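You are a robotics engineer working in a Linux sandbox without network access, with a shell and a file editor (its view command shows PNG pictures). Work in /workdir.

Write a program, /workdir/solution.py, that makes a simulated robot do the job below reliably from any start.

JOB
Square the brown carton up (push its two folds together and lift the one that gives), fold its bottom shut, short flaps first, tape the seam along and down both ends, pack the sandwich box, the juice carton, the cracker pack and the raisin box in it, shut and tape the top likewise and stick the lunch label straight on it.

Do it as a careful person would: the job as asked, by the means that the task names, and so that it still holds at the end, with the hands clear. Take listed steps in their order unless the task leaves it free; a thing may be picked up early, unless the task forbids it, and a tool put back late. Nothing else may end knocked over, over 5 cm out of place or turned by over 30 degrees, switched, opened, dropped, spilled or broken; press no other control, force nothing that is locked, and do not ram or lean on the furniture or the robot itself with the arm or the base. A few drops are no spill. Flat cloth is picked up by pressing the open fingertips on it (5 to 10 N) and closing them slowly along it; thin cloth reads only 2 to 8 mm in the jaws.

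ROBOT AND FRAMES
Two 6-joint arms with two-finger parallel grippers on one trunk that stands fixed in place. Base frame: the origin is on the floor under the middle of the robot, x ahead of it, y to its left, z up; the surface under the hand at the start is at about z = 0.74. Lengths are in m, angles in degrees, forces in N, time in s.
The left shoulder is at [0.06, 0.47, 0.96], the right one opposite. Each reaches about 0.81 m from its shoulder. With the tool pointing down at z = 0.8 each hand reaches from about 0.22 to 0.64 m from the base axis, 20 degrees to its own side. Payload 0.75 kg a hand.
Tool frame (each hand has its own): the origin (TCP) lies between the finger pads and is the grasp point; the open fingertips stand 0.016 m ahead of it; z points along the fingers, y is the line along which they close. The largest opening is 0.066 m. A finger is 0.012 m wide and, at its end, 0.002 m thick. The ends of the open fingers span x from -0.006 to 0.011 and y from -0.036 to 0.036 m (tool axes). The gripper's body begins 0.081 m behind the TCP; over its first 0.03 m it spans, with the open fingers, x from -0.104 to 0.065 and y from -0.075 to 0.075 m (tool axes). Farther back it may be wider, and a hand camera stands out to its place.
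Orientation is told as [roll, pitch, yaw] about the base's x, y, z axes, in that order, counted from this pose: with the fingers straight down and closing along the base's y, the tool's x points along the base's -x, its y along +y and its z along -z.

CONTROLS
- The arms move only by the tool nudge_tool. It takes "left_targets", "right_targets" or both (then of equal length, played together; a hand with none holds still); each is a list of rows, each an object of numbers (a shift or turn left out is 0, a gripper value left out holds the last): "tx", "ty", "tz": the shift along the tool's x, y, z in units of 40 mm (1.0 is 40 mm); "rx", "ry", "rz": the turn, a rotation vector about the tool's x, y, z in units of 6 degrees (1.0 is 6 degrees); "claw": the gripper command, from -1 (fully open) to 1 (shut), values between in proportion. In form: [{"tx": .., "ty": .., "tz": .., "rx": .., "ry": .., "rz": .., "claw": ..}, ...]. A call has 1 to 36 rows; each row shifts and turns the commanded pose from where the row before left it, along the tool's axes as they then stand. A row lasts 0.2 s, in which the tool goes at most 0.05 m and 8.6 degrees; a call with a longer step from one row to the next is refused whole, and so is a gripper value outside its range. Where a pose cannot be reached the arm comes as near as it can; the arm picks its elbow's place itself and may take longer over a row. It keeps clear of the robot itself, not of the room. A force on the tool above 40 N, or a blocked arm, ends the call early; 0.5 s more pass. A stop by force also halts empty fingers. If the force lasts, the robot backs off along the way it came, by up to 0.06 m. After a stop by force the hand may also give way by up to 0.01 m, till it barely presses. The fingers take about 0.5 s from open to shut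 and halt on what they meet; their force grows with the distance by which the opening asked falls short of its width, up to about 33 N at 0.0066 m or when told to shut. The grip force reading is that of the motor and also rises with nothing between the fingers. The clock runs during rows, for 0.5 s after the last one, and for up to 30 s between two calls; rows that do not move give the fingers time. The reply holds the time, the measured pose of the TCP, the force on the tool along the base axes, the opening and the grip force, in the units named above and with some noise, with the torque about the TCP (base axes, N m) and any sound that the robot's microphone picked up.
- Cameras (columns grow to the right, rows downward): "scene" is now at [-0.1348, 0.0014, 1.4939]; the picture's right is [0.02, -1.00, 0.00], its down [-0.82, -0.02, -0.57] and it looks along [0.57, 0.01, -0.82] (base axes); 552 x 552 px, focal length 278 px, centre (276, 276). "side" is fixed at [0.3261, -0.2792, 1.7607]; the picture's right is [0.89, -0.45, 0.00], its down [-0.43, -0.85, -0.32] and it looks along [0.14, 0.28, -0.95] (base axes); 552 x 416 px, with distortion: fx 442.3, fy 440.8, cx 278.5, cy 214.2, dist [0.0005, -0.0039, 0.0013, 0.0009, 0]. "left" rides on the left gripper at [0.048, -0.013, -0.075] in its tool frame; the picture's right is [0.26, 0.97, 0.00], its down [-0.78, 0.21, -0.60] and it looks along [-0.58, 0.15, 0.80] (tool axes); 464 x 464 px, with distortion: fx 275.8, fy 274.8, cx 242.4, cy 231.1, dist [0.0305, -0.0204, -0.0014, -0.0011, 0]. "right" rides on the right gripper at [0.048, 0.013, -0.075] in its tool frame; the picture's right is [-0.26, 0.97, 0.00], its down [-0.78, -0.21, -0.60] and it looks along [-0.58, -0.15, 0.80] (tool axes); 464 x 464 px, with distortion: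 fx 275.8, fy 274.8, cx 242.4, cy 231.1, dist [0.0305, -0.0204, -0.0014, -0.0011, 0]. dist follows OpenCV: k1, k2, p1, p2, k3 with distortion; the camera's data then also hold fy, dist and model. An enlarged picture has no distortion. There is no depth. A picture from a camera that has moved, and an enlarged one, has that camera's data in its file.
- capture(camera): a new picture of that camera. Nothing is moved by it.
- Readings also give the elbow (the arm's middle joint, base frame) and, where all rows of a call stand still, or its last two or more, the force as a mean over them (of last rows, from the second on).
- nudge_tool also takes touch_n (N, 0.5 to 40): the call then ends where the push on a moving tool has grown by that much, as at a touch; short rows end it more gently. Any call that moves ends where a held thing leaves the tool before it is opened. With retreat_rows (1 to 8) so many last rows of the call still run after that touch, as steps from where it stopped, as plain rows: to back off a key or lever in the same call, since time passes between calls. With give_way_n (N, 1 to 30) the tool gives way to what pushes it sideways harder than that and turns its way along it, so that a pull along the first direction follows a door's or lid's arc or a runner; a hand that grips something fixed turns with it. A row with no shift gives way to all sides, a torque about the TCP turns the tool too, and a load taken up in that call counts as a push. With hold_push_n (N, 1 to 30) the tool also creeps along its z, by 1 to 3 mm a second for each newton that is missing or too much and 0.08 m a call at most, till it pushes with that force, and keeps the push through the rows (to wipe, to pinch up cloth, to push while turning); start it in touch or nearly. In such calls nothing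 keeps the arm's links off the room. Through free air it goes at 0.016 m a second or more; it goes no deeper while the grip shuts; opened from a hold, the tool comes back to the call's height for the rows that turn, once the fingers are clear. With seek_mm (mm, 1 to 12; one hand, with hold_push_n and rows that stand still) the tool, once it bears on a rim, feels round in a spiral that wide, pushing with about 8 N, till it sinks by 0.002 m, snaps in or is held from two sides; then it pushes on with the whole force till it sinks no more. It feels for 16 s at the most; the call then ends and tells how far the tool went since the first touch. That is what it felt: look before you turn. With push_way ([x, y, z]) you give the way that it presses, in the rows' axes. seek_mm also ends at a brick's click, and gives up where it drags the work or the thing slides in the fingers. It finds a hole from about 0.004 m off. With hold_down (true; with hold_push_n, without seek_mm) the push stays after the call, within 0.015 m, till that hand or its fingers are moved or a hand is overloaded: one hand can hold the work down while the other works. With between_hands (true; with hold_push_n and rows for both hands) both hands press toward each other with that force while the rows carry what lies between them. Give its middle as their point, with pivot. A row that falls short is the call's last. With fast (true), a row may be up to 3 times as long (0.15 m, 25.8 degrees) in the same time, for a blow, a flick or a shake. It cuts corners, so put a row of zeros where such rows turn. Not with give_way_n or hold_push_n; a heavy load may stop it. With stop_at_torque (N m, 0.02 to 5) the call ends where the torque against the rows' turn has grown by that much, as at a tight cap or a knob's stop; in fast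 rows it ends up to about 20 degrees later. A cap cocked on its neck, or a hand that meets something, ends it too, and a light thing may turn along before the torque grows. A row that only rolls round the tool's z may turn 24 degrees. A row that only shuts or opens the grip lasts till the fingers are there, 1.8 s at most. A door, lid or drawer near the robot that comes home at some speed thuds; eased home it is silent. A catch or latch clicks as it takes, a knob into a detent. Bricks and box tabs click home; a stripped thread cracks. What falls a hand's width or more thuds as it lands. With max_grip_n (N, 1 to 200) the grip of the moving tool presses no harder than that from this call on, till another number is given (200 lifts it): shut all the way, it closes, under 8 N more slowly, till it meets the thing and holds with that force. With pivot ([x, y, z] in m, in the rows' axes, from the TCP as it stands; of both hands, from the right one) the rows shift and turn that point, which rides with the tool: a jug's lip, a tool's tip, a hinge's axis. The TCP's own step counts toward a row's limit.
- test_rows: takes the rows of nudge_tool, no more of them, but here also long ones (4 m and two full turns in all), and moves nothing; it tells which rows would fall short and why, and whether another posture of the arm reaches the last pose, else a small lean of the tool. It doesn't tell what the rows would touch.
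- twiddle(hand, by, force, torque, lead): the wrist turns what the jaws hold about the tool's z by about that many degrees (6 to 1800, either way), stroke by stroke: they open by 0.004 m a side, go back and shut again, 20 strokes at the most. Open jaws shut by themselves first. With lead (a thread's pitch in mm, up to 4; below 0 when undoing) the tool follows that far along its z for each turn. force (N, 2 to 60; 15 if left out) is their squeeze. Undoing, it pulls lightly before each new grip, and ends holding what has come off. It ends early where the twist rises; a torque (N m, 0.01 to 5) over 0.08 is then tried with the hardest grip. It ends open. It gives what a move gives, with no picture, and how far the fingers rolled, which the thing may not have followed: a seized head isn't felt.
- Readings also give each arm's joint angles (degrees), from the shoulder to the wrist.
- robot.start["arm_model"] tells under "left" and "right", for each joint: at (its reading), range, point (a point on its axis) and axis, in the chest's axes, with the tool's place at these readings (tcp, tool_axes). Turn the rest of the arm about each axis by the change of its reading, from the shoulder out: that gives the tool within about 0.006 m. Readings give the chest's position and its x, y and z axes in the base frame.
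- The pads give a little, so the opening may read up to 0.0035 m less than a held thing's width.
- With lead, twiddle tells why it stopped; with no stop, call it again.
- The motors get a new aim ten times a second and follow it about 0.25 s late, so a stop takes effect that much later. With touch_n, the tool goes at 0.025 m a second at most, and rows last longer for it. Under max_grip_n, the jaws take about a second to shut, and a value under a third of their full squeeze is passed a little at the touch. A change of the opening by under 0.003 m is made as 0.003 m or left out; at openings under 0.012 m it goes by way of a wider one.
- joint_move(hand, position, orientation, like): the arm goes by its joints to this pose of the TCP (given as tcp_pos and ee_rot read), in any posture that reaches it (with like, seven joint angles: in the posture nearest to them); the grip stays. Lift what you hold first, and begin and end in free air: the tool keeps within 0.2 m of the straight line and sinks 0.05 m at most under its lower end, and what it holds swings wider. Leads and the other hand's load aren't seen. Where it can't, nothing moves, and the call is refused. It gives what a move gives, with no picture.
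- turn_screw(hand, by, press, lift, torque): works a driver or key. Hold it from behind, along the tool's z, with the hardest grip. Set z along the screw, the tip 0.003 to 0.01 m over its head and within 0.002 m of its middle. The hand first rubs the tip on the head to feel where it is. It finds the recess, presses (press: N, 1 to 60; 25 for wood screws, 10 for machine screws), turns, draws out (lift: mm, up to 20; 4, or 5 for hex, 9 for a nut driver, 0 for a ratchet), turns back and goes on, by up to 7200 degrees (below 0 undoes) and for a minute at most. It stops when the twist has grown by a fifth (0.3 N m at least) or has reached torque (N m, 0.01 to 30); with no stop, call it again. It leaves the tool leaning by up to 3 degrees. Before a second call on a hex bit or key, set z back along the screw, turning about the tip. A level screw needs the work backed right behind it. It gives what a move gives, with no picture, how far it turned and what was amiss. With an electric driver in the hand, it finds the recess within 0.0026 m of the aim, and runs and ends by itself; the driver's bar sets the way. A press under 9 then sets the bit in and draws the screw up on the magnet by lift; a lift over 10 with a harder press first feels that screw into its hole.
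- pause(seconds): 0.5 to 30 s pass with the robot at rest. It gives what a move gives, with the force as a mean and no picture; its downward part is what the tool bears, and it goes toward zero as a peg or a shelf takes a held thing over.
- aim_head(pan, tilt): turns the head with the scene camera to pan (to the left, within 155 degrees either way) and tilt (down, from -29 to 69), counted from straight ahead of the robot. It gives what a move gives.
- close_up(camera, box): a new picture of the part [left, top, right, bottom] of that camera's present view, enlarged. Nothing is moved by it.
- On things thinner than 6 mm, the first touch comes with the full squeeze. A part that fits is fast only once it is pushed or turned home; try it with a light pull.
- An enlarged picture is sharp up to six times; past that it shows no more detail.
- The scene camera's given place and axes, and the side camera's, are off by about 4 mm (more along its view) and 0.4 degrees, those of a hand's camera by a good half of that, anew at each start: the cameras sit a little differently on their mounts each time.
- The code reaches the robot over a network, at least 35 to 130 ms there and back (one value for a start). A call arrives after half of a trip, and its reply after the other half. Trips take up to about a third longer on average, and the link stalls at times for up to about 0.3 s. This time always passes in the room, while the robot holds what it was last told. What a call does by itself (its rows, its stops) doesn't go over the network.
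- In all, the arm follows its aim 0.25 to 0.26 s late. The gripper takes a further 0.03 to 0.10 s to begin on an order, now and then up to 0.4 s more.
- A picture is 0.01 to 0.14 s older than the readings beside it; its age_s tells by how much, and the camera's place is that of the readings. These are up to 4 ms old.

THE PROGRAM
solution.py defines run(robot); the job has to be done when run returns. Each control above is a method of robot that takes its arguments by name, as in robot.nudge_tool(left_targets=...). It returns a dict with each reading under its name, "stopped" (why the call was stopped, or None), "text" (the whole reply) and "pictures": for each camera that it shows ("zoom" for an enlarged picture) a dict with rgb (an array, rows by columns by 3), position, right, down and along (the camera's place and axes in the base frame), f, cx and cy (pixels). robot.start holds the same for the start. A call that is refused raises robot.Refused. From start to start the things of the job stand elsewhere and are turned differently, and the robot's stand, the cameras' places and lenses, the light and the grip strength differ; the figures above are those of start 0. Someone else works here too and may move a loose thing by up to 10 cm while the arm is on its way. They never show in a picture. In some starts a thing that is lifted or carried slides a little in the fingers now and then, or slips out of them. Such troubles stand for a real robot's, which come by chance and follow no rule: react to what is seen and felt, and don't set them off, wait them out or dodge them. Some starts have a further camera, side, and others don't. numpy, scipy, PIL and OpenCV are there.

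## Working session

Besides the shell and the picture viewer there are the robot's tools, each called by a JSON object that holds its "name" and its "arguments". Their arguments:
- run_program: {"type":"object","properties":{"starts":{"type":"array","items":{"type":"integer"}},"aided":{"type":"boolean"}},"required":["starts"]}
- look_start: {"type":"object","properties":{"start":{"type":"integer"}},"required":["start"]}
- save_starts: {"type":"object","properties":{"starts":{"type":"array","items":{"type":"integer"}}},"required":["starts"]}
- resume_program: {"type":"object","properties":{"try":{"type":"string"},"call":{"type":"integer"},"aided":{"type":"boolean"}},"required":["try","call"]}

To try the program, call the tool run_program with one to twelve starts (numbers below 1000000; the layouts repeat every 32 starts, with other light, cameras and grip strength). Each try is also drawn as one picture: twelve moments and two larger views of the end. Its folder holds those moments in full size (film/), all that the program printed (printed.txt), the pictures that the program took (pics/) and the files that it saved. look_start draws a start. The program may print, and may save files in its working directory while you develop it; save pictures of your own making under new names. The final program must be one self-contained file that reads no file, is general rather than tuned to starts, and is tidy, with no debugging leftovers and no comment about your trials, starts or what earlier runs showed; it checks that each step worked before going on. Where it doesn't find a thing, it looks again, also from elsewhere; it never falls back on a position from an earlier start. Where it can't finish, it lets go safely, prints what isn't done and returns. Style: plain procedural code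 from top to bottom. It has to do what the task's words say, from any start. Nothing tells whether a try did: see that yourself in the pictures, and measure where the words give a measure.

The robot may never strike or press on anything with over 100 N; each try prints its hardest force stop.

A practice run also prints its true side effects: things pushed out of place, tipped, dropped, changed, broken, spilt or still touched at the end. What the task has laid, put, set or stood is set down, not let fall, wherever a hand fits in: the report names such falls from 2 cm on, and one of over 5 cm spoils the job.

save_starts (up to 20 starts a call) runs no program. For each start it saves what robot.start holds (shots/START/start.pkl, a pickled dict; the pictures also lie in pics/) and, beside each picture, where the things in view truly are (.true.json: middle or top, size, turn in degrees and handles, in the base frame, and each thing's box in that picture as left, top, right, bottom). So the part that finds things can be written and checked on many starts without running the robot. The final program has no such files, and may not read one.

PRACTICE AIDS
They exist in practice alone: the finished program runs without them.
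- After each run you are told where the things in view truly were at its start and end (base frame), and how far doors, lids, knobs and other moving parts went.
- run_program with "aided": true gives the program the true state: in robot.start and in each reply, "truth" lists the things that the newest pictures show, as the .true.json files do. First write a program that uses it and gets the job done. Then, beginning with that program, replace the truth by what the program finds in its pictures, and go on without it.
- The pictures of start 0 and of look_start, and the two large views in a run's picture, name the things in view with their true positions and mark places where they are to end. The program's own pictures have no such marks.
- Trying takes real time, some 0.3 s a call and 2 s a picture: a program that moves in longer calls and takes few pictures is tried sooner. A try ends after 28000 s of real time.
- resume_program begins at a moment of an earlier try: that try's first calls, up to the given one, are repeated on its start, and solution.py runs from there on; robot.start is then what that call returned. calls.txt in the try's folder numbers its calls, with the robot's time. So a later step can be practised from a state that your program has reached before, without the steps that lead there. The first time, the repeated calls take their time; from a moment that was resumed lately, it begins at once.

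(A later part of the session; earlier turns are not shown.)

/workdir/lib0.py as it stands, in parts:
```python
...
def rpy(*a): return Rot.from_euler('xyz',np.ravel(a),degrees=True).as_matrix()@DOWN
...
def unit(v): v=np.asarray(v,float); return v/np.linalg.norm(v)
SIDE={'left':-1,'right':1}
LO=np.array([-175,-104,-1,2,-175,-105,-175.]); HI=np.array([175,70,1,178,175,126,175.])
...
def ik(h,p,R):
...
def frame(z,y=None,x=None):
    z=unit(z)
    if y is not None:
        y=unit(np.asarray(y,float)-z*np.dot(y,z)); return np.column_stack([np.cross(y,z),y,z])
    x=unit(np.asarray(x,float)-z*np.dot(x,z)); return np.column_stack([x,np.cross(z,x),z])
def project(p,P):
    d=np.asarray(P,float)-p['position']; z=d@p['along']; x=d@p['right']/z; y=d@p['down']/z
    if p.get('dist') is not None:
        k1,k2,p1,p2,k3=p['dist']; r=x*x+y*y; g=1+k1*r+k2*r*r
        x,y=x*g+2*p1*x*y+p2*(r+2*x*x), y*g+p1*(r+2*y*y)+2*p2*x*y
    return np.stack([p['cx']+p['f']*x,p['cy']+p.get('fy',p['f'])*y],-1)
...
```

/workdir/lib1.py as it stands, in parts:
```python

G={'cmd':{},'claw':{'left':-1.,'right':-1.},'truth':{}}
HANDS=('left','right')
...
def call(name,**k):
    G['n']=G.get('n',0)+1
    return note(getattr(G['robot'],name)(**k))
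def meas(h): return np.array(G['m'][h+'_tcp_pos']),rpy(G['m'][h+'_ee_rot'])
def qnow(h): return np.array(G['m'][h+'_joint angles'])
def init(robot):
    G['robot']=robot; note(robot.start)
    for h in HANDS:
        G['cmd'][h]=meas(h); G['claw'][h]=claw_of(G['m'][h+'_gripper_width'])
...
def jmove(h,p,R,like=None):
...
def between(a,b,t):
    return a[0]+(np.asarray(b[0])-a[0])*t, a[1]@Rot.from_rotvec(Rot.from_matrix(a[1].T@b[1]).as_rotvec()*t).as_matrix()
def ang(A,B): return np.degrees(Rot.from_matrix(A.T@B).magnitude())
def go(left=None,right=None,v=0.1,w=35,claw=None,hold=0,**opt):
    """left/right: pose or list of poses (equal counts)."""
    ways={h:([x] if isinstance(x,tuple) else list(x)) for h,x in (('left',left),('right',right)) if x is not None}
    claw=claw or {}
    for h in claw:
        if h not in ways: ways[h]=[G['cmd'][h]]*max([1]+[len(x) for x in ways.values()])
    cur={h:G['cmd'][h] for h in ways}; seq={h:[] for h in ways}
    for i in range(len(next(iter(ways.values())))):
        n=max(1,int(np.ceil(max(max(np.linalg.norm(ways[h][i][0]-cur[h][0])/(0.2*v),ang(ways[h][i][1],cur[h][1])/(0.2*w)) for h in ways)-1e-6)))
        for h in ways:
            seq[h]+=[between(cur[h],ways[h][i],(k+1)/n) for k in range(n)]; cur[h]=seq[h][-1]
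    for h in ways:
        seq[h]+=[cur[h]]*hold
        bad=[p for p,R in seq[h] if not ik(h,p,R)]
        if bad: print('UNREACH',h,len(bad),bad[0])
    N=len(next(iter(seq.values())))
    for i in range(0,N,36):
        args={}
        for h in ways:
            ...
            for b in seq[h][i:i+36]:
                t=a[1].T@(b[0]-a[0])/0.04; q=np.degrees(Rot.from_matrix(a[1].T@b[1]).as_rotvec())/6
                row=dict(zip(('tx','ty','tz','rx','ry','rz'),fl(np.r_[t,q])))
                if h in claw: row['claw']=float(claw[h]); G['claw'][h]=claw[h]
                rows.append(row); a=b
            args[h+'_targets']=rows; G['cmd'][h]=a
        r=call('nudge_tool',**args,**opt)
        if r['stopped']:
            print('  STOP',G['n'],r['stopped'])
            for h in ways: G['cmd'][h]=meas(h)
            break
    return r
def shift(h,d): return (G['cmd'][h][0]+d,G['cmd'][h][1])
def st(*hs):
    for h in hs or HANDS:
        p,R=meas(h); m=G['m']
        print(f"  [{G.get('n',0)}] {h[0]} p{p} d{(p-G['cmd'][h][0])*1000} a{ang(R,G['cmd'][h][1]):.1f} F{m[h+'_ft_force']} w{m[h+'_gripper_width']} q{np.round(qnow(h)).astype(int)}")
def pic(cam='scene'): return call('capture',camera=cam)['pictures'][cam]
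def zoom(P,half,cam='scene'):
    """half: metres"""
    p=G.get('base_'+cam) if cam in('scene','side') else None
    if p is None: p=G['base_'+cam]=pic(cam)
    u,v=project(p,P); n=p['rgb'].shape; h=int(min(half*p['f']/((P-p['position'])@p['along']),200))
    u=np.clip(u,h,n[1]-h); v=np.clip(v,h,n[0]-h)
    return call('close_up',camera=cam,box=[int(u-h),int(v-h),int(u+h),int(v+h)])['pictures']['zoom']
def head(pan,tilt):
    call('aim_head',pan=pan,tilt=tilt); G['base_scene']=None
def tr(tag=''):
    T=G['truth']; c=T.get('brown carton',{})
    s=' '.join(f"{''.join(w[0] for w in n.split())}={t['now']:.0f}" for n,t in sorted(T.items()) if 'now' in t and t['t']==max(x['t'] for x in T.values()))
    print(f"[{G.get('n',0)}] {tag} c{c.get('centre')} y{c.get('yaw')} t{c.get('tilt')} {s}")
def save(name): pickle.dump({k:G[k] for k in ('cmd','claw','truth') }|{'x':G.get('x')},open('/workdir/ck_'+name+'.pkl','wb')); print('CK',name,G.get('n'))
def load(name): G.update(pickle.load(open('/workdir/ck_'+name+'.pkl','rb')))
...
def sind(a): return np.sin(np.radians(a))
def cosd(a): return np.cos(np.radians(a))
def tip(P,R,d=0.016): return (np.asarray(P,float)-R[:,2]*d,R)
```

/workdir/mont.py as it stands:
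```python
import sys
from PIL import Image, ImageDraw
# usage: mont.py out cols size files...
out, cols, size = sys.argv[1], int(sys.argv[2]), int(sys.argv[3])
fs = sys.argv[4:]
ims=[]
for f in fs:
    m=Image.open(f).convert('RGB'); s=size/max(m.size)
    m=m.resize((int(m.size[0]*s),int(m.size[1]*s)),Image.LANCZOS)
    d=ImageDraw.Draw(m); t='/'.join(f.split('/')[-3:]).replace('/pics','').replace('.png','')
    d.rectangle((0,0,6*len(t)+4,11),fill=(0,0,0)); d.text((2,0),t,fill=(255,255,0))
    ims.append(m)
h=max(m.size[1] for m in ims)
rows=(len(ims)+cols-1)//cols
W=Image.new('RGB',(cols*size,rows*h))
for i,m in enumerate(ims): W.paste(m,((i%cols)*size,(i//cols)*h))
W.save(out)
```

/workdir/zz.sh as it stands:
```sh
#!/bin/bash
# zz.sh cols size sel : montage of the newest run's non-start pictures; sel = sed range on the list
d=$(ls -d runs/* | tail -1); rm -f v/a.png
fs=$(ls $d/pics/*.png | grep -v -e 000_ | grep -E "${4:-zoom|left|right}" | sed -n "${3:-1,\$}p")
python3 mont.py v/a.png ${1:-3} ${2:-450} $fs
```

View /workdir/v/a.png

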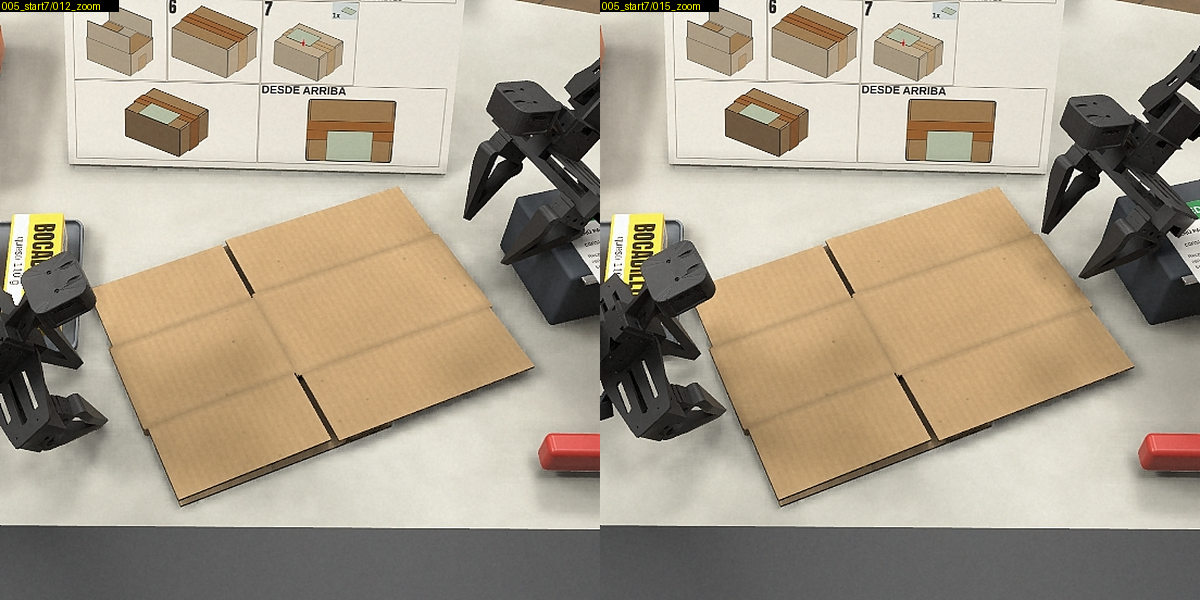

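```bash
cd /workdir; python3 - <<'E'
s=open('lib1.py').read()
s=s.replace("""        args={}
        for h in ways:""","""        args={}; first=dict(G['cmd'])
        for h in ways:""")
s=s.replace("""            print('  STOP',G['n'],r['stopped'])
            for h in ways: G['cmd'][h]=meas(h)
""","""            print('  STOP',G['n'],r['stopped'][:110] if 'as much as was asked' not in r['stopped'] else 'touch')
            for h in ways:
                line=[first[h]]+seq[h][i:i+36]; m=meas(h); best=None
                for a,b in zip(line[:-1],line[1:]):
                    for t in np.linspace(0,1,21):
                        c=between(a,b,t); e=np.linalg.norm(c[0]-m[0])+0.001*ang(c[1],m[1])
                        if best is None or e<best[0]: best=(e,c)
                G['cmd'][h]=best[1] if "on the row's line" in r['stopped'] else m
""")
s=s.replace("G={'cmd'","""_log=[]
def print(*a):
    if not _log: _log.append(open('log.txt','w',buffering=1))
    _log[0].write(' '.join(map(str,a))+'\\n')
G={'cmd'""")
s=s.replace("if 'now' in t and t['t']==max(x['t'] for x in T.values()))","if 'now' in t and t['t']>=max(x['t'] for x in T.values())-0.5)")
s+='''
def look(P,half=0.25,tag=''):
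    G['base_scene']=pic('scene'); zoom(P,half); tr(tag)
def cframe():
    c=G['truth']['brown carton']; C=np.array(c['centre']); C[2]=0.74
    u=np.array([cosd(c['yaw']),sind(c['yaw']),0]); return C,u,np.cross(Z,u),c['yaw']
def radial(h,P):
    d=np.array([P[0]-0.06,P[1]+0.47*SIDE[h],0]); return unit(d)
'''
open('lib1.py','w').write(s)
E
cat > lg.sh <<'E'
d=$(ls -d /workdir/runs/* | tail -1); cut -c1-${1:-220} $d/log.txt
E
chmod +x lg.sh
cat > exp.py <<'E'
def run(robot):
    init(robot)
    C,u,w,yaw=cframe()
    head(0,50)
    jmove('left',np.array([0.3,0.3,1.0]),rpy(0,0,0))
    M=C+0.075*u
    R0=frame(-Z*cosd(15)+radial('right',M)*sind(15),y=Y) ; R0=frame(R0[:,2],y=-u)
    jmove('right',*tip(M+0.1*Z,R0)); go(right=tip(M+0.045*Z,R0)); 
    go(right=shift('right',-0.06*Z),touch_n=5); st('right')
    go(right=shift('right',-0.006*Z),hold=2); st('right')
    p,R=G['cmd']['right']; goal=np.array([0.40,-0.01,0]); d=goal-M; d[2]=0
    R1=frame(R0[:,2],y=Y)
    go(right=(p+d,R1),v=0.05,w=15); st('right')
    go(right=shift('right',0.08*Z)); look(M,0.3,'slid')
    C,u,w,yaw=cframe()
    A=C-0.105*u; B=C+0.105*u; F=C+0.255*u
    RL=frame(u*sind(35)-Z*cosd(35),x=-u); RR=frame(-u*sind(0)-Z*cosd(0),x=u)
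    jmove('left',*tip(A-0.02*u+0.12*Z,RL)); jmove('right',*tip(F+0.025*u+0.15*Z,RR))
    go(tip(A-0.02*u+0.03*Z,RL),tip(F+0.025*u+0.03*Z,RR)); st()
    r=go(left=shift('left',-0.05*Z),touch_n=5); st('left')
    r=go(right=shift('right',-0.05*Z),touch_n=5); st('right')
    go(shift('left',0.015*u),shift('right',-0.03*u),v=0.03); st()
    look(C+0.07*u+0.05*Z,0.28)
    p0=G['cmd']['right'][0]
    def arc(a): return (p0+0.15*((cosd(a)-1)*u+sind(a)*Z),RR)
    for a0,a1 in ((0,10),(10,30),(30,60),(60,90)):
        go(right=[arc(a) for a in np.linspace(a0,a1,6)[1:]],v=0.05); st()
        look(C+0.07*u+0.05*Z,0.28,a1)
    save('a')
    go(right=shift('right',0.08*u+0.02*Z),v=0.05)
    look(C+0.07*u+0.05*Z,0.28,'free')
    call('pause',seconds=5)
    look(C+0.07*u+0.05*Z,0.28,'free')
E
cat lib0.py lib1.py exp.py > solution.py
```

```text
(no output)
```

{"name": "run_program", "arguments": {"starts": [7], "aided": true}}

```text
start 7: the program ran to its end; ended at 43 s after 36 calls; force stops 0; side effects: lunch tray is still touched; picture: runs/006_start7/film.png
truly, at the start (base frame, m): brown carton middle [0.394, -0.022, 0.742], turned -67.0 degrees; sandwich box middle [0.474, 0.171, 0.764], turned -177.0 degrees; brown carton inside top [0.353, -0.039, 0.818], turned -67.0 degrees; juice carton middle [0.47, 0.248, 0.763], turned -177.0 degrees; cracker pack middle [0.466, 0.321, 0.758], turned -177.0 degrees; raisin box middle [0.463, 0.391, 0.755], turned -177.0 degrees; lunch label middle [0.47, -0.383, 0.815], turned -74.0 degrees; lunch tray middle [0.469, 0.278, 0.745], turned -177.0 degrees; brown carton left bottom flap middle [0.304, -0.027, 0.748], turned to 0.0 degrees (shut 90.0, open 0.0); brown carton front bottom flap middle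 [0.312, -0.057, 0.742], turned to 0.0 degrees (shut 90.0, open 0.0); brown carton left top flap middle [0.461, 0.039, 0.748], turned to 0.0 degrees (shut 90.0, open 0.0); brown carton left wall middle [0.382, 0.006, 0.748], turned to 2.0 degrees (shut 90.0, open 0.0); brown carton back bottom flap middle [0.371, -0.195, 0.751], turned to 0.0 degrees (shut 90.0, open 0.0); brown carton front top flap middle [0.476, 0.013, 0.742], turned to 0.0 degrees (shut 90.0, open 0.0); brown carton back wall middle [0.453, -0.16, 0.751], turned to 178.0 degrees (shut 90.0, open 0.0); brown carton back top flap middle [0.534, -0.125, 0.751], turned to 0.0 degrees (shut 90.0, open 0.0)
truly, at the end (base frame, m): brown carton middle [0.385, 0.01, 0.742], turned -75.0 degrees; sandwich box middle [0.479, 0.181, 0.764], turned -176.0 degrees; brown carton inside top [0.341, -0.001, 0.818], turned -75.0 degrees; juice carton middle [0.473, 0.258, 0.763], turned -176.0 degrees; cracker pack middle [0.468, 0.331, 0.758], turned -176.0 degrees; raisin box middle [0.463, 0.401, 0.755], turned -176.0 degrees; lunch label middle [0.47, -0.383, 0.815], turned -74.0 degrees; brown carton left wall middle [0.377, 0.039, 0.748], turned to 2.0 degrees (shut 90.0, open 0.0); brown carton left top flap middle [0.459, 0.061, 0.748], turned to -0.3 degrees (shut 90.0, open 0.0); brown carton left bottom flap middle [0.295, 0.018, 0.748], turned to 0.0 degrees (shut 90.0, open 0.0); brown carton front top flap middle [0.471, 0.032, 0.742], turned to 0.6 degrees (shut 90.0, open 0.0); brown carton front bottom flap middle [0.299, -0.012, 0.742], turned to 0.1 degrees (shut 90.0, open 0.0); brown carton back wall middle [0.422, -0.135, 0.751], turned to 178.0 degrees (shut 90.0, open 0.0); brown carton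 back top flap middle [0.508, -0.113, 0.751], turned to 0.0 degrees (shut 90.0, open 0.0); lunch tray middle [0.471, 0.29, 0.745], turned -176.0 degrees; brown carton back bottom flap middle [0.336, -0.157, 0.751], turned to 0.0 degrees (shut 90.0, open 0.0)
truly, parts that move: brown carton left bottom flap turns from 90 (shut) to 0 (open) degrees: 0 at the start, 0 to 0 on the way, 0 at the end; brown carton front bottom flap turns from 90 (shut) to 0 (open) degrees: 0 at the start, 0 to 0.1 on the way, 0.1 at the end; brown carton left top flap turns from 90 (shut) to 0 (open) degrees: 0 at the start, -0.3 to 0 on the way, -0.3 at the end; brown carton left wall turns from 90 (shut) to 0 (open) degrees: 2 at the start, 2 to 2 on the way, 2 at the end; brown carton back bottom flap turns from 90 (shut) to 0 (open) degrees: 0 at the start, 0 to 0 on the way, 0 at the end; brown carton front top flap turns from 90 (shut) to 0 (open) degrees: 0 at the start, 0 to 0.7 on the way, 0.6 at the end; brown carton back wall turns from 90 (shut) to 0 (open) degrees: 178 at the start, 178 to 178 on the way, 178 at the end; brown carton back top flap turns from 90 (shut) to 0 (open) degrees: 0 at the start, 0 to 0 on the way, 0 at the end
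```

```bash
cd /workdir; ./lg.sh; ./zz.sh 3 450 1,6
```

```text
  STOP 5 touch
  [5] r p[ 0.4192 -0.0943  0.774 ] d[-1.239  -0.2728 -0.4548] a0.3 F[-0.1, 0.3, 2.0] w0.0659 q[46 39  0 90  0 36 23]
  [6] r p[ 0.42   -0.0935  0.7742] d[-0.439   0.5272  5.7452] a0.3 F[-0.9, -1.6, 6.7] w0.0659 q[46 39  0 90  0 36 23]
  [7] r p[ 0.4098 -0.0239  0.7767] d[ 12.6658 -10.9107   8.2452] a1.3 F[-3.9, -10.2, 8.4] w0.0659 q[53 46  0 75 -4 44 55]
[10] slid c[0.387, 0.009, 0.742] y-75.0 t0 
  [13] l p[0.3521 0.1398 0.7816] d[-0.1724  1.1948 -1.5064] a0.2 F[0.9, 0.2, 3.5] w0.0659 q[  40   26    0  122   85   19 -115]
  [13] r p[ 0.4575 -0.2621  0.7845] d[-1.9693 -0.6408 -1.5   ] a0.4 F[0.9, 0.9, 4.1] w0.0659 q[ 28  34   0  95   0  51 -77]
  STOP 14 touch
  [14] l p[0.3504 0.1417 0.7565] d[-1.8724  3.0948  0.0602] a0.9 F[0.8, -0.1, -1.0] w0.0659 q[  40   31    0  122   95   19 -125]
  STOP 15 touch
  [15] r p[ 0.4595 -0.261   0.757 ] d[0.0307 0.4592 0.1667] a0.2 F[1.5, 1.1, 2.8] w0.0653 q[ 28  38   0  95   0  47 -77]
  [16] l p[0.3535 0.1287 0.7585] d[-2.6547  4.5836  2.0602] a1.1 F[-4.3, 5.3, 3.0] w0.0659 q[  41   31    0  120   90   19 -119]
  [16] r p[ 0.4513 -0.2373  0.7591] d[-0.4048 -4.8185  2.2667] a0.4 F[-6.3, -4.8, 2.2] w0.0659 q[ 31  38   0  94   0  48 -74]
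[18]  c[0.385, 0.01, 0.742] y-75.0 t0 
  [19] l p[0.3536 0.1284 0.7585] d[-2.5547  4.2836  2.0602] a1.1 F[-3.1, 4.0, 3.9] w0.0659 q[  41   31    0  120   90   19 -119]
  [19] r p[ 0.4453 -0.2359  0.7718] d[ -5.815   -5.6197 -11.0806] a1.6 F[0.3, 0.7, -5.6] w0.0659 q[ 31  37   0  93   0  52 -74]
[21] 10 c[0.385, 0.01, 0.742] y-75.0 t0 
  [22] l p[0.3539 0.1281 0.7585] d[-2.2547  3.9836  2.0602] a1.0 F[-2.8, 3.2, 3.6] w0.0659 q[  41   31    0  119   90   19 -119]
  [22] r p[ 0.4425 -0.218   0.8207] d[ -4.0035  -4.93   -11.1333] a1.6 F[2.1, 0.0, -5.5] w0.0659 q[ 33  32   0  90   0  59 -71]
[24] 30 c[0.385, 0.01, 0.742] y-75.0 t0 
  [25] l p[0.3542 0.1279 0.7585] d[-1.9547  3.7836  2.0602] a1.0 F[-2.9, 3.0, 3.6] w0.0659 q[  41   31    0  119   90   19 -119]
  [25] r p[ 0.4299 -0.1626  0.8801] d[-2.3933 -2.563  -6.6371] a1.1 F[-3.0, -3.6, -4.0] w0.0659 q[ 40  31   0  80   0  70 -65]
[27] 60 c[0.385, 0.01, 0.742] y-75.0 t0 bbf=0 btf=0 bw=178 fbf=0 ftf=1 lbf=0 ltf=-0 lw=2
  [28] l p[0.3543 0.1277 0.7584] d[-1.8547  3.5836  1.9602] a1.0 F[-1.6, 2.0, 2.9] w0.0659 q[  41   31    0  119   90   19 -119]
  [28] r p[ 0.411 -0.089  0.907] d[-1.8819 -1.4074  0.1667] a0.5 F[-8.6, -9.5, -1.5] w0.0659 q[ 48  36   0  65   0  79 -58]
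[30] 90 c[0.385, 0.01, 0.742] y-75.0 t0 bbf=0 btf=0 bw=178 fbf=0 ftf=1 lbf=0 ltf=-0 lw=2
CK a 30
[33] free c[0.385, 0.01, 0.742] y-75.0 t0 bbf=0 btf=0 bw=178 fbf=0 ftf=1 lbf=0 ltf=-0 lw=2
[36] free c[0.385, 0.01, 0.742] y-75.0 t0 bbf=0 btf=0 bw=178 fbf=0 ftf=1 lbf=0 ltf=-0 lw=2
```

View /workdir/v/a.png

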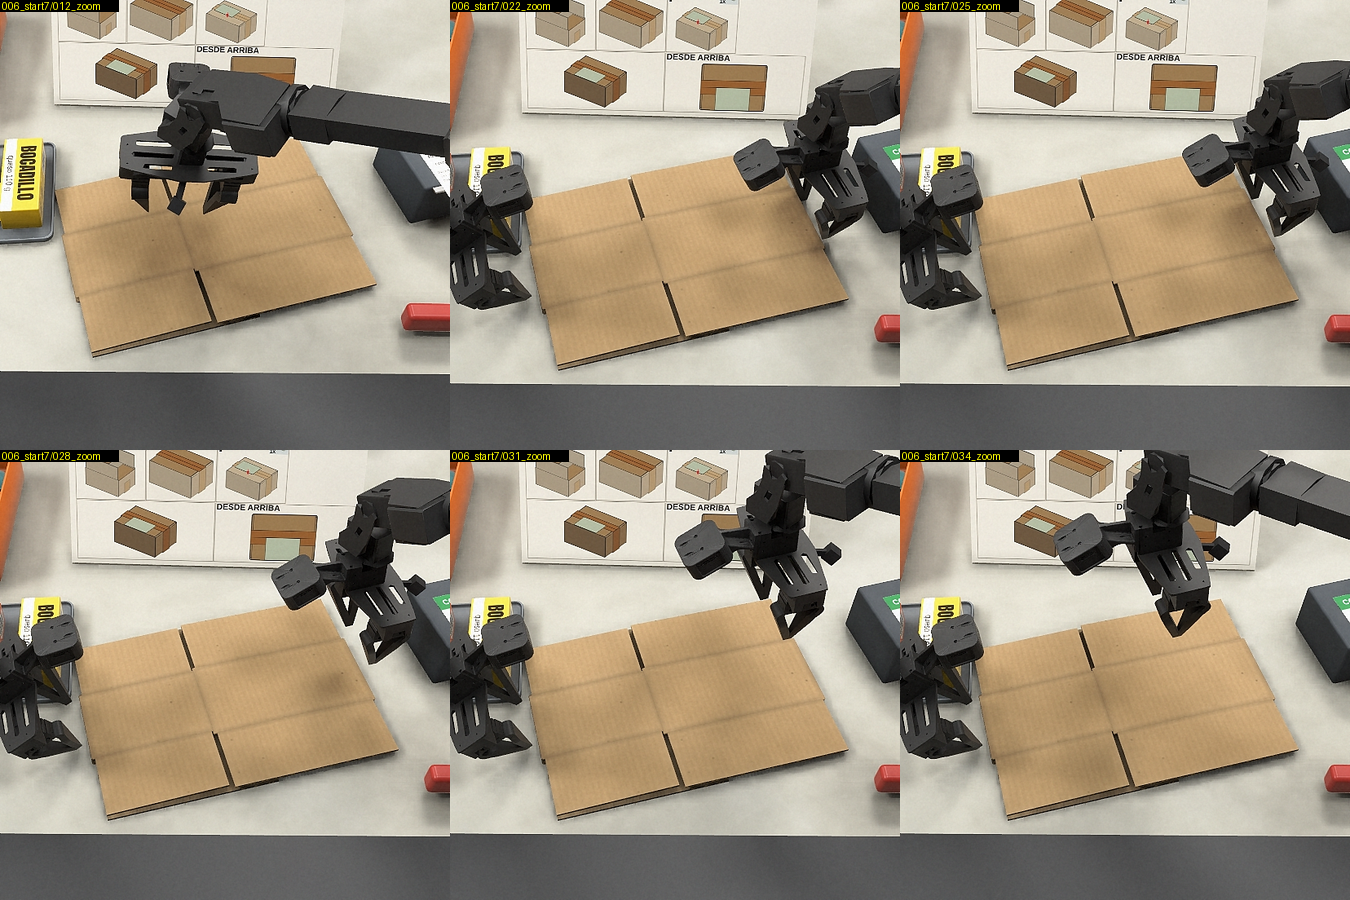

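```bash
cd /workdir; cat > exp.py <<'E'
def campose(h,p,R):
    s=SIDE[h]
    return dict(position=p+R@[0.048,0.013*s,-0.075],right=R@[-0.26*s,0.966,0],down=R@[-0.78,-0.21*s,-0.6],along=R@[-0.58,-0.15*s,0.8],f=276,cx=242,cy=231)
def run(robot):
    init(robot)
    C,u,w,yaw=cframe(); M=C+0.075*u
    rng=np.random.default_rng(3)
    park={h:(np.array([0.25,-0.45*SIDE[h],1.1]),rpy(0,0,0)) for h in HANDS}
    for h in HANDS: jmove(h,*park[h])
    data=[]
    for pan,tilt in ((0,50),(-20,45),(20,55)):
        head(pan,tilt); data.append(('scene',zoom(M,0.26),None))
    for h in HANDS:
        poses=[]
        while len(poses)<22:
            p=M+[rng.uniform(-.2,.12),-SIDE[h]*rng.uniform(-0.03,.3),rng.uniform(.17,.33)]
            if p[0]<0.24 or p[0]>0.5: continue
            R=Rot.random(random_state=rng).as_matrix()
            if R[2,2]>0.2: continue
            qs=[q for q in ik(h,p,R) if np.all((q>LO+6)|(LO==-1))and np.all((q<HI-6)|(HI==1)) and q[3]>30 and abs(q[4])<130]
            if not qs: continue
            c=campose(h,p,R)
            if (M-c['position'])@c['along']<0.22 or np.linalg.norm(project(c,M)-[242,170])>90: continue
            poses.append((p,R,qs[0]))
        cur=qnow(h)
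        while poses:
            k=int(np.argmin([np.abs(x[2]-cur).sum() for x in poses])); p,R,cur=poses.pop(k)
            try: jmove(h,p,R,like=cur)
            except robot.Refused as e: print('ref',e); continue
            call('pause',seconds=0.5)
            P=pic(h); data.append((h,P,{k:v for k,v in G['m'].items() if k.startswith(h)}|{'target':(p,R,cur)}))
        jmove(h,*park[h],like=[0,0,0,90,0,90,0])
    pickle.dump((data,G['truth']),open('calib.pkl','wb'))
E
cat lib0.py lib1.py exp.py > solution.py
```

```text
(no output)
```

{"name": "run_program", "arguments": {"starts": [8,12,13], "aided": true}}

```text
start 8: the program ran to its end; ended at 138 s after 145 calls; force stops 0; side effects: none; picture: runs/007_start8/film.png
truly, at the start (base frame, m): brown carton middle [0.461, 0.026, 0.742], turned -108.0 degrees; sandwich box middle [0.569, 0.283, 0.764], turned -89.0 degrees; brown carton inside top [0.419, 0.039, 0.818], turned -108.0 degrees; juice carton middle [0.491, 0.281, 0.763], turned -89.0 degrees; cracker pack middle [0.418, 0.279, 0.758], turned -89.0 degrees; raisin box middle [0.348, 0.277, 0.755], turned -89.0 degrees; lunch label middle [0.522, -0.372, 0.815], turned -72.0 degrees; brown carton back bottom flap middle [0.331, -0.09, 0.751], turned to 0.0 degrees (shut 90.0, open 0.0); brown carton back wall middle [0.416, -0.117, 0.751], turned to 178.0 degrees (shut 90.0, open 0.0); lunch tray middle [0.461, 0.28, 0.745], turned -89.0 degrees; brown carton left bottom flap middle [0.39, 0.08, 0.748], turned to 0.0 degrees (shut 90.0, open 0.0); brown carton front bottom flap middle [0.377, 0.053, 0.742], turned to 0.0 degrees (shut 90.0, open 0.0); brown carton back top flap middle [0.501, -0.144, 0.751], turned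 to 0.0 degrees (shut 90.0, open 0.0); brown carton left wall middle [0.471, 0.054, 0.748], turned to 2.0 degrees (shut 90.0, open 0.0); brown carton front top flap middle [0.546, -0.001, 0.742], turned to 0.0 degrees (shut 90.0, open 0.0); brown carton left top flap middle [0.552, 0.029, 0.748], turned to 0.0 degrees (shut 90.0, open 0.0)
truly, at the end (base frame, m): brown carton middle [0.461, 0.026, 0.742], turned -108.0 degrees; sandwich box middle [0.569, 0.283, 0.764], turned -89.0 degrees; brown carton inside top [0.419, 0.039, 0.818], turned -108.0 degrees; juice carton middle [0.491, 0.281, 0.763], turned -89.0 degrees; cracker pack middle [0.418, 0.279, 0.758], turned -89.0 degrees; raisin box middle [0.348, 0.277, 0.755], turned -89.0 degrees; lunch label middle [0.522, -0.372, 0.815], turned -72.0 degrees; red tape gun middle [0.363, -0.413, 0.769], turned -81.0 degrees; label feeder middle [0.546, -0.364, 0.777], turned -72.0 degrees; lunch tray middle [0.461, 0.28, 0.745], turned -89.0 degrees
truly, parts that move: brown carton back bottom flap turns from 90 (shut) to 0 (open) degrees: 0 at the start, 0 to 0 on the way, 0 at the end; brown carton back wall turns from 90 (shut) to 0 (open) degrees: 178 at the start, 178 to 178 on the way, 178 at the end; brown carton left bottom flap turns from 90 (shut) to 0 (open) degrees: 0 at the start, 0 to 0 on the way, 0 at the end; brown carton front bottom flap turns from 90 (shut) to 0 (open) degrees: 0 at the start, 0 to 0 on the way, 0 at the end; brown carton back top flap turns from 90 (shut) to 0 (open) degrees: 0 at the start, 0 to 0 on the way, 0 at the end; brown carton left wall turns from 90 (shut) to 0 (open) degrees: 2 at the start, 2 to 2 on the way, 2 at the end; brown carton front top flap turns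 from 90 (shut) to 0 (open) degrees: 0 at the start, 0 to 0 on the way, 0 at the end; brown carton left top flap turns from 90 (shut) to 0 (open) degrees: 0 at the start, 0 to 0 on the way, 0 at the end

start 12: the program ran to its end; ended at 146 s after 145 calls; force stops 0; side effects: none; picture: runs/007_start12/film.png
truly, at the start (base frame, m): brown carton middle [0.436, 0.092, 0.742], turned -92.0 degrees; sandwich box middle [0.323, 0.487, 0.764], turned 44.0 degrees; brown carton inside top [0.391, 0.094, 0.819], turned -92.0 degrees; juice carton middle [0.378, 0.431, 0.763], turned 44.0 degrees; cracker pack middle [0.429, 0.379, 0.758], turned 44.0 degrees; raisin box middle [0.478, 0.329, 0.755], turned 44.0 degrees; lunch label middle [0.448, -0.251, 0.815], turned -96.0 degrees; cane basket middle [0.545, -0.478, 0.76], turned -90.0 degrees; red napkin middle [0.573, -0.495, 0.765], its own corners [[0.52, -0.403, 0.746], [0.52, -0.548, 0.747], [0.6, -0.587, 0.789], [0.634, -0.407, 0.746]], 35% lying open; lunch tray middle [0.399, 0.41, 0.745], turned 44.0 degrees; red tape gun middle [0.315, -0.28, 0.769], turned -92.0 degrees; brown carton left bottom flap middle [0.352, 0.125, 0.748], turned to 0.0 degrees (shut 90.0, open 0.0); label feeder middle [0.474, -0.254, 0.777], turned -96.0 degrees; brown carton left wall middle [0.437, 0.123, 0.748], turned to 2.0 degrees (shut 90.0, open 0.0); brown carton front bottom flap middle [0.347, 0.095, 0.742], turned to 0.0 degrees (shut 90.0, open 0.0); brown carton left top flap middle [0.522, 0.12, 0.748], turned to 0.0 degrees (shut 90.0, open 0.0)
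truly, at the end (base frame, m): brown carton middle [0.436, 0.092, 0.742], turned -92.0 degrees; sandwich box middle [0.323, 0.487, 0.764], turned 44.0 degrees; brown carton inside top [0.391, 0.094, 0.819], turned -92.0 degrees; juice carton middle [0.378, 0.431, 0.763], turned 44.0 degrees; cracker pack middle [0.429, 0.379, 0.758], turned 44.0 degrees; raisin box middle [0.478, 0.329, 0.755], turned 44.0 degrees; lunch label middle [0.448, -0.251, 0.815], turned -96.0 degrees; red tape gun middle [0.315, -0.28, 0.769], turned -92.0 degrees; lunch tray middle [0.399, 0.41, 0.745], turned 44.0 degrees; label feeder middle [0.474, -0.254, 0.777], turned -96.0 degrees
truly, parts that move: brown carton left bottom flap turns from 90 (shut) to 0 (open) degrees: 0 at the start, 0 to 0 on the way, 0 at the end; brown carton left wall turns from 90 (shut) to 0 (open) degrees: 2 at the start, 2 to 2 on the way, 2 at the end; brown carton front bottom flap turns from 90 (shut) to 0 (open) degrees: 0 at the start, 0 to 0 on the way, 0 at the end; brown carton left top flap turns from 90 (shut) to 0 (open) degrees: 0 at the start, 0 to 0 on the way, 0 at the end; brown carton front top flap turns from 90 (shut) to 0 (open) degrees: 0 at the start, 0 to 0 on the way, 0 at the end; brown carton back bottom flap turns from 90 (shut) to 0 (open) degrees: 0.5 at the start, 0.5 to 0.5 on the way, 0.5 at the end; brown carton back wall turns from 90 (shut) to 0 (open) degrees: 178 at the start, 178 to 178 on the way, 178 at the end; brown carton back top flap turns from 90 (shut) to 0 (open) degrees: 0 at the start, 0 to 0 on the way, 0 at the end

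start 13: the program ran to its end; ended at 137 s after 145 calls; force stops 0; side effects: none; picture: runs/007_start13/film.png
truly, at the start (base frame, m): brown carton middle [0.434, 0.088, 0.742], turned -79.0 degrees; sandwich box middle [0.519, 0.501, 0.764], turned 3.0 degrees; brown carton inside top [0.391, 0.079, 0.818], turned -79.0 degrees; juice carton middle [0.524, 0.423, 0.763], turned 3.0 degrees; cracker pack middle [0.527, 0.35, 0.758], turned 3.0 degrees; raisin box middle [0.531, 0.28, 0.755], turned 3.0 degrees; lunch label middle [0.506, -0.289, 0.815], turned -84.0 degrees; brown carton back bottom flap middle [0.375, -0.076, 0.751], turned to 0.0 degrees (shut 90.0, open 0.0); brown carton back wall middle [0.462, -0.06, 0.751], turned to 178.0 degrees (shut 90.0, open 0.0); brown carton front bottom flap middle [0.347, 0.071, 0.742], turned to 0.0 degrees (shut 90.0, open 0.0); brown carton left bottom flap middle [0.345, 0.102, 0.748], turned to 0.0 degrees (shut 90.0, open 0.0); brown carton left wall middle [0.429, 0.117, 0.748], turned to 2.0 degrees (shut 90.0, open 0.0); brown carton back top flap middle [0.549, -0.043, 0.751], turned to 0.0 degrees (shut 90.0, open 0.0); brown carton front top flap middle [0.522, 0.104, 0.742], turned to 0.0 degrees (shut 90.0, open 0.0); brown carton left top flap middle [0.512, 0.133, 0.748], turned to 0.0 degrees (shut 90.0, open 0.0); lunch tray middle [0.525, 0.393, 0.745], turned 3.0 degrees
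truly, at the end (base frame, m): brown carton middle [0.434, 0.088, 0.742], turned -79.0 degrees; sandwich box middle [0.519, 0.501, 0.764], turned 3.0 degrees; brown carton inside top [0.391, 0.079, 0.818], turned -79.0 degrees; juice carton middle [0.524, 0.423, 0.763], turned 3.0 degrees; cracker pack middle [0.527, 0.35, 0.758], turned 3.0 degrees; raisin box middle [0.531, 0.28, 0.755], turned 3.0 degrees; lunch label middle [0.506, -0.289, 0.815], turned -84.0 degrees; red tape gun middle [0.359, -0.366, 0.769], turned -86.0 degrees
truly, parts that move: brown carton back bottom flap turns from 90 (shut) to 0 (open) degrees: 0 at the start, 0 to 0 on the way, 0 at the end; brown carton back wall turns from 90 (shut) to 0 (open) degrees: 178 at the start, 178 to 178 on the way, 178 at the end; brown carton front bottom flap turns from 90 (shut) to 0 (open) degrees: 0 at the start, 0 to 0 on the way, 0 at the end; brown carton left bottom flap turns from 90 (shut) to 0 (open) degrees: 0 at the start, 0 to 0 on the way, 0 at the end; brown carton left wall turns from 90 (shut) to 0 (open) degrees: 2 at the start, 2 to 2 on the way, 2 at the end; brown carton back top flap turns from 90 (shut) to 0 (open) degrees: 0 at the start, 0 to 0 on the way, 0 at the end; brown carton front top flap turns from 90 (shut) to 0 (open) degrees: 0 at the start, 0 to 0 on the way, 0 at the end; brown carton left top flap turns from 90 (shut) to 0 (open) degrees: 0 at the start, 0 to 0 on the way, 0 at the end
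```

```bash
cd /workdir; python3 - <<'E'
from lib0 import *
from PIL import Image, ImageDraw
import cv2
data,T=pickle.load(open('runs/007_start12/calib.pkl','rb'))
c=T['brown carton']; C=np.array(c['centre']); a=np.radians(c['yaw']); u=np.array([np.cos(a),np.sin(a),0]); w=np.array([-u[1],u[0],0])
s=2500
U,W=np.meshgrid(np.arange(-0.13,0.28,1/s),np.arange(0.145,-0.145,-1/s))
P=C+U[...,None]*u+W[...,None]*w; P[...,2]=0.7525
p=data[0][1]; uv=project(p,P).astype(np.float32)-0.5
im=Image.fromarray(cv2.remap(p['rgb'],uv[...,0],uv[...,1],cv2.INTER_CUBIC)); d=ImageDraw.Draw(im)
for x in np.arange(-0.12,0.28,0.02):
    for y in np.arange(-0.14,0.145,0.02):
        a,b=(x+0.13)*s,(0.145-y)*s; d.ellipse((a-1,b-1,a+1,b+1),fill=(0,0,255))
    d.text(((x+0.13)*s,0),f'{x*1000:.0f}',fill=(0,0,255))
for y in np.arange(-0.14,0.145,0.02): d.text((0,(0.145-y)*s),f'{y*1000:.0f}',fill=(0,0,255))
A=np.array(im)
hs=[cv2.resize(x[1]['rgb'],(242,242),interpolation=cv2.INTER_AREA) for x in data[3::7]][:6]
B=np.vstack([np.hstack(hs[i:i+2]) for i in (0,2,4)])
n=min(len(A),len(B))
Image.fromarray(np.hstack([A[:n],B[:n]])).save('v/a.png')
E
```

```text
(no output)
```

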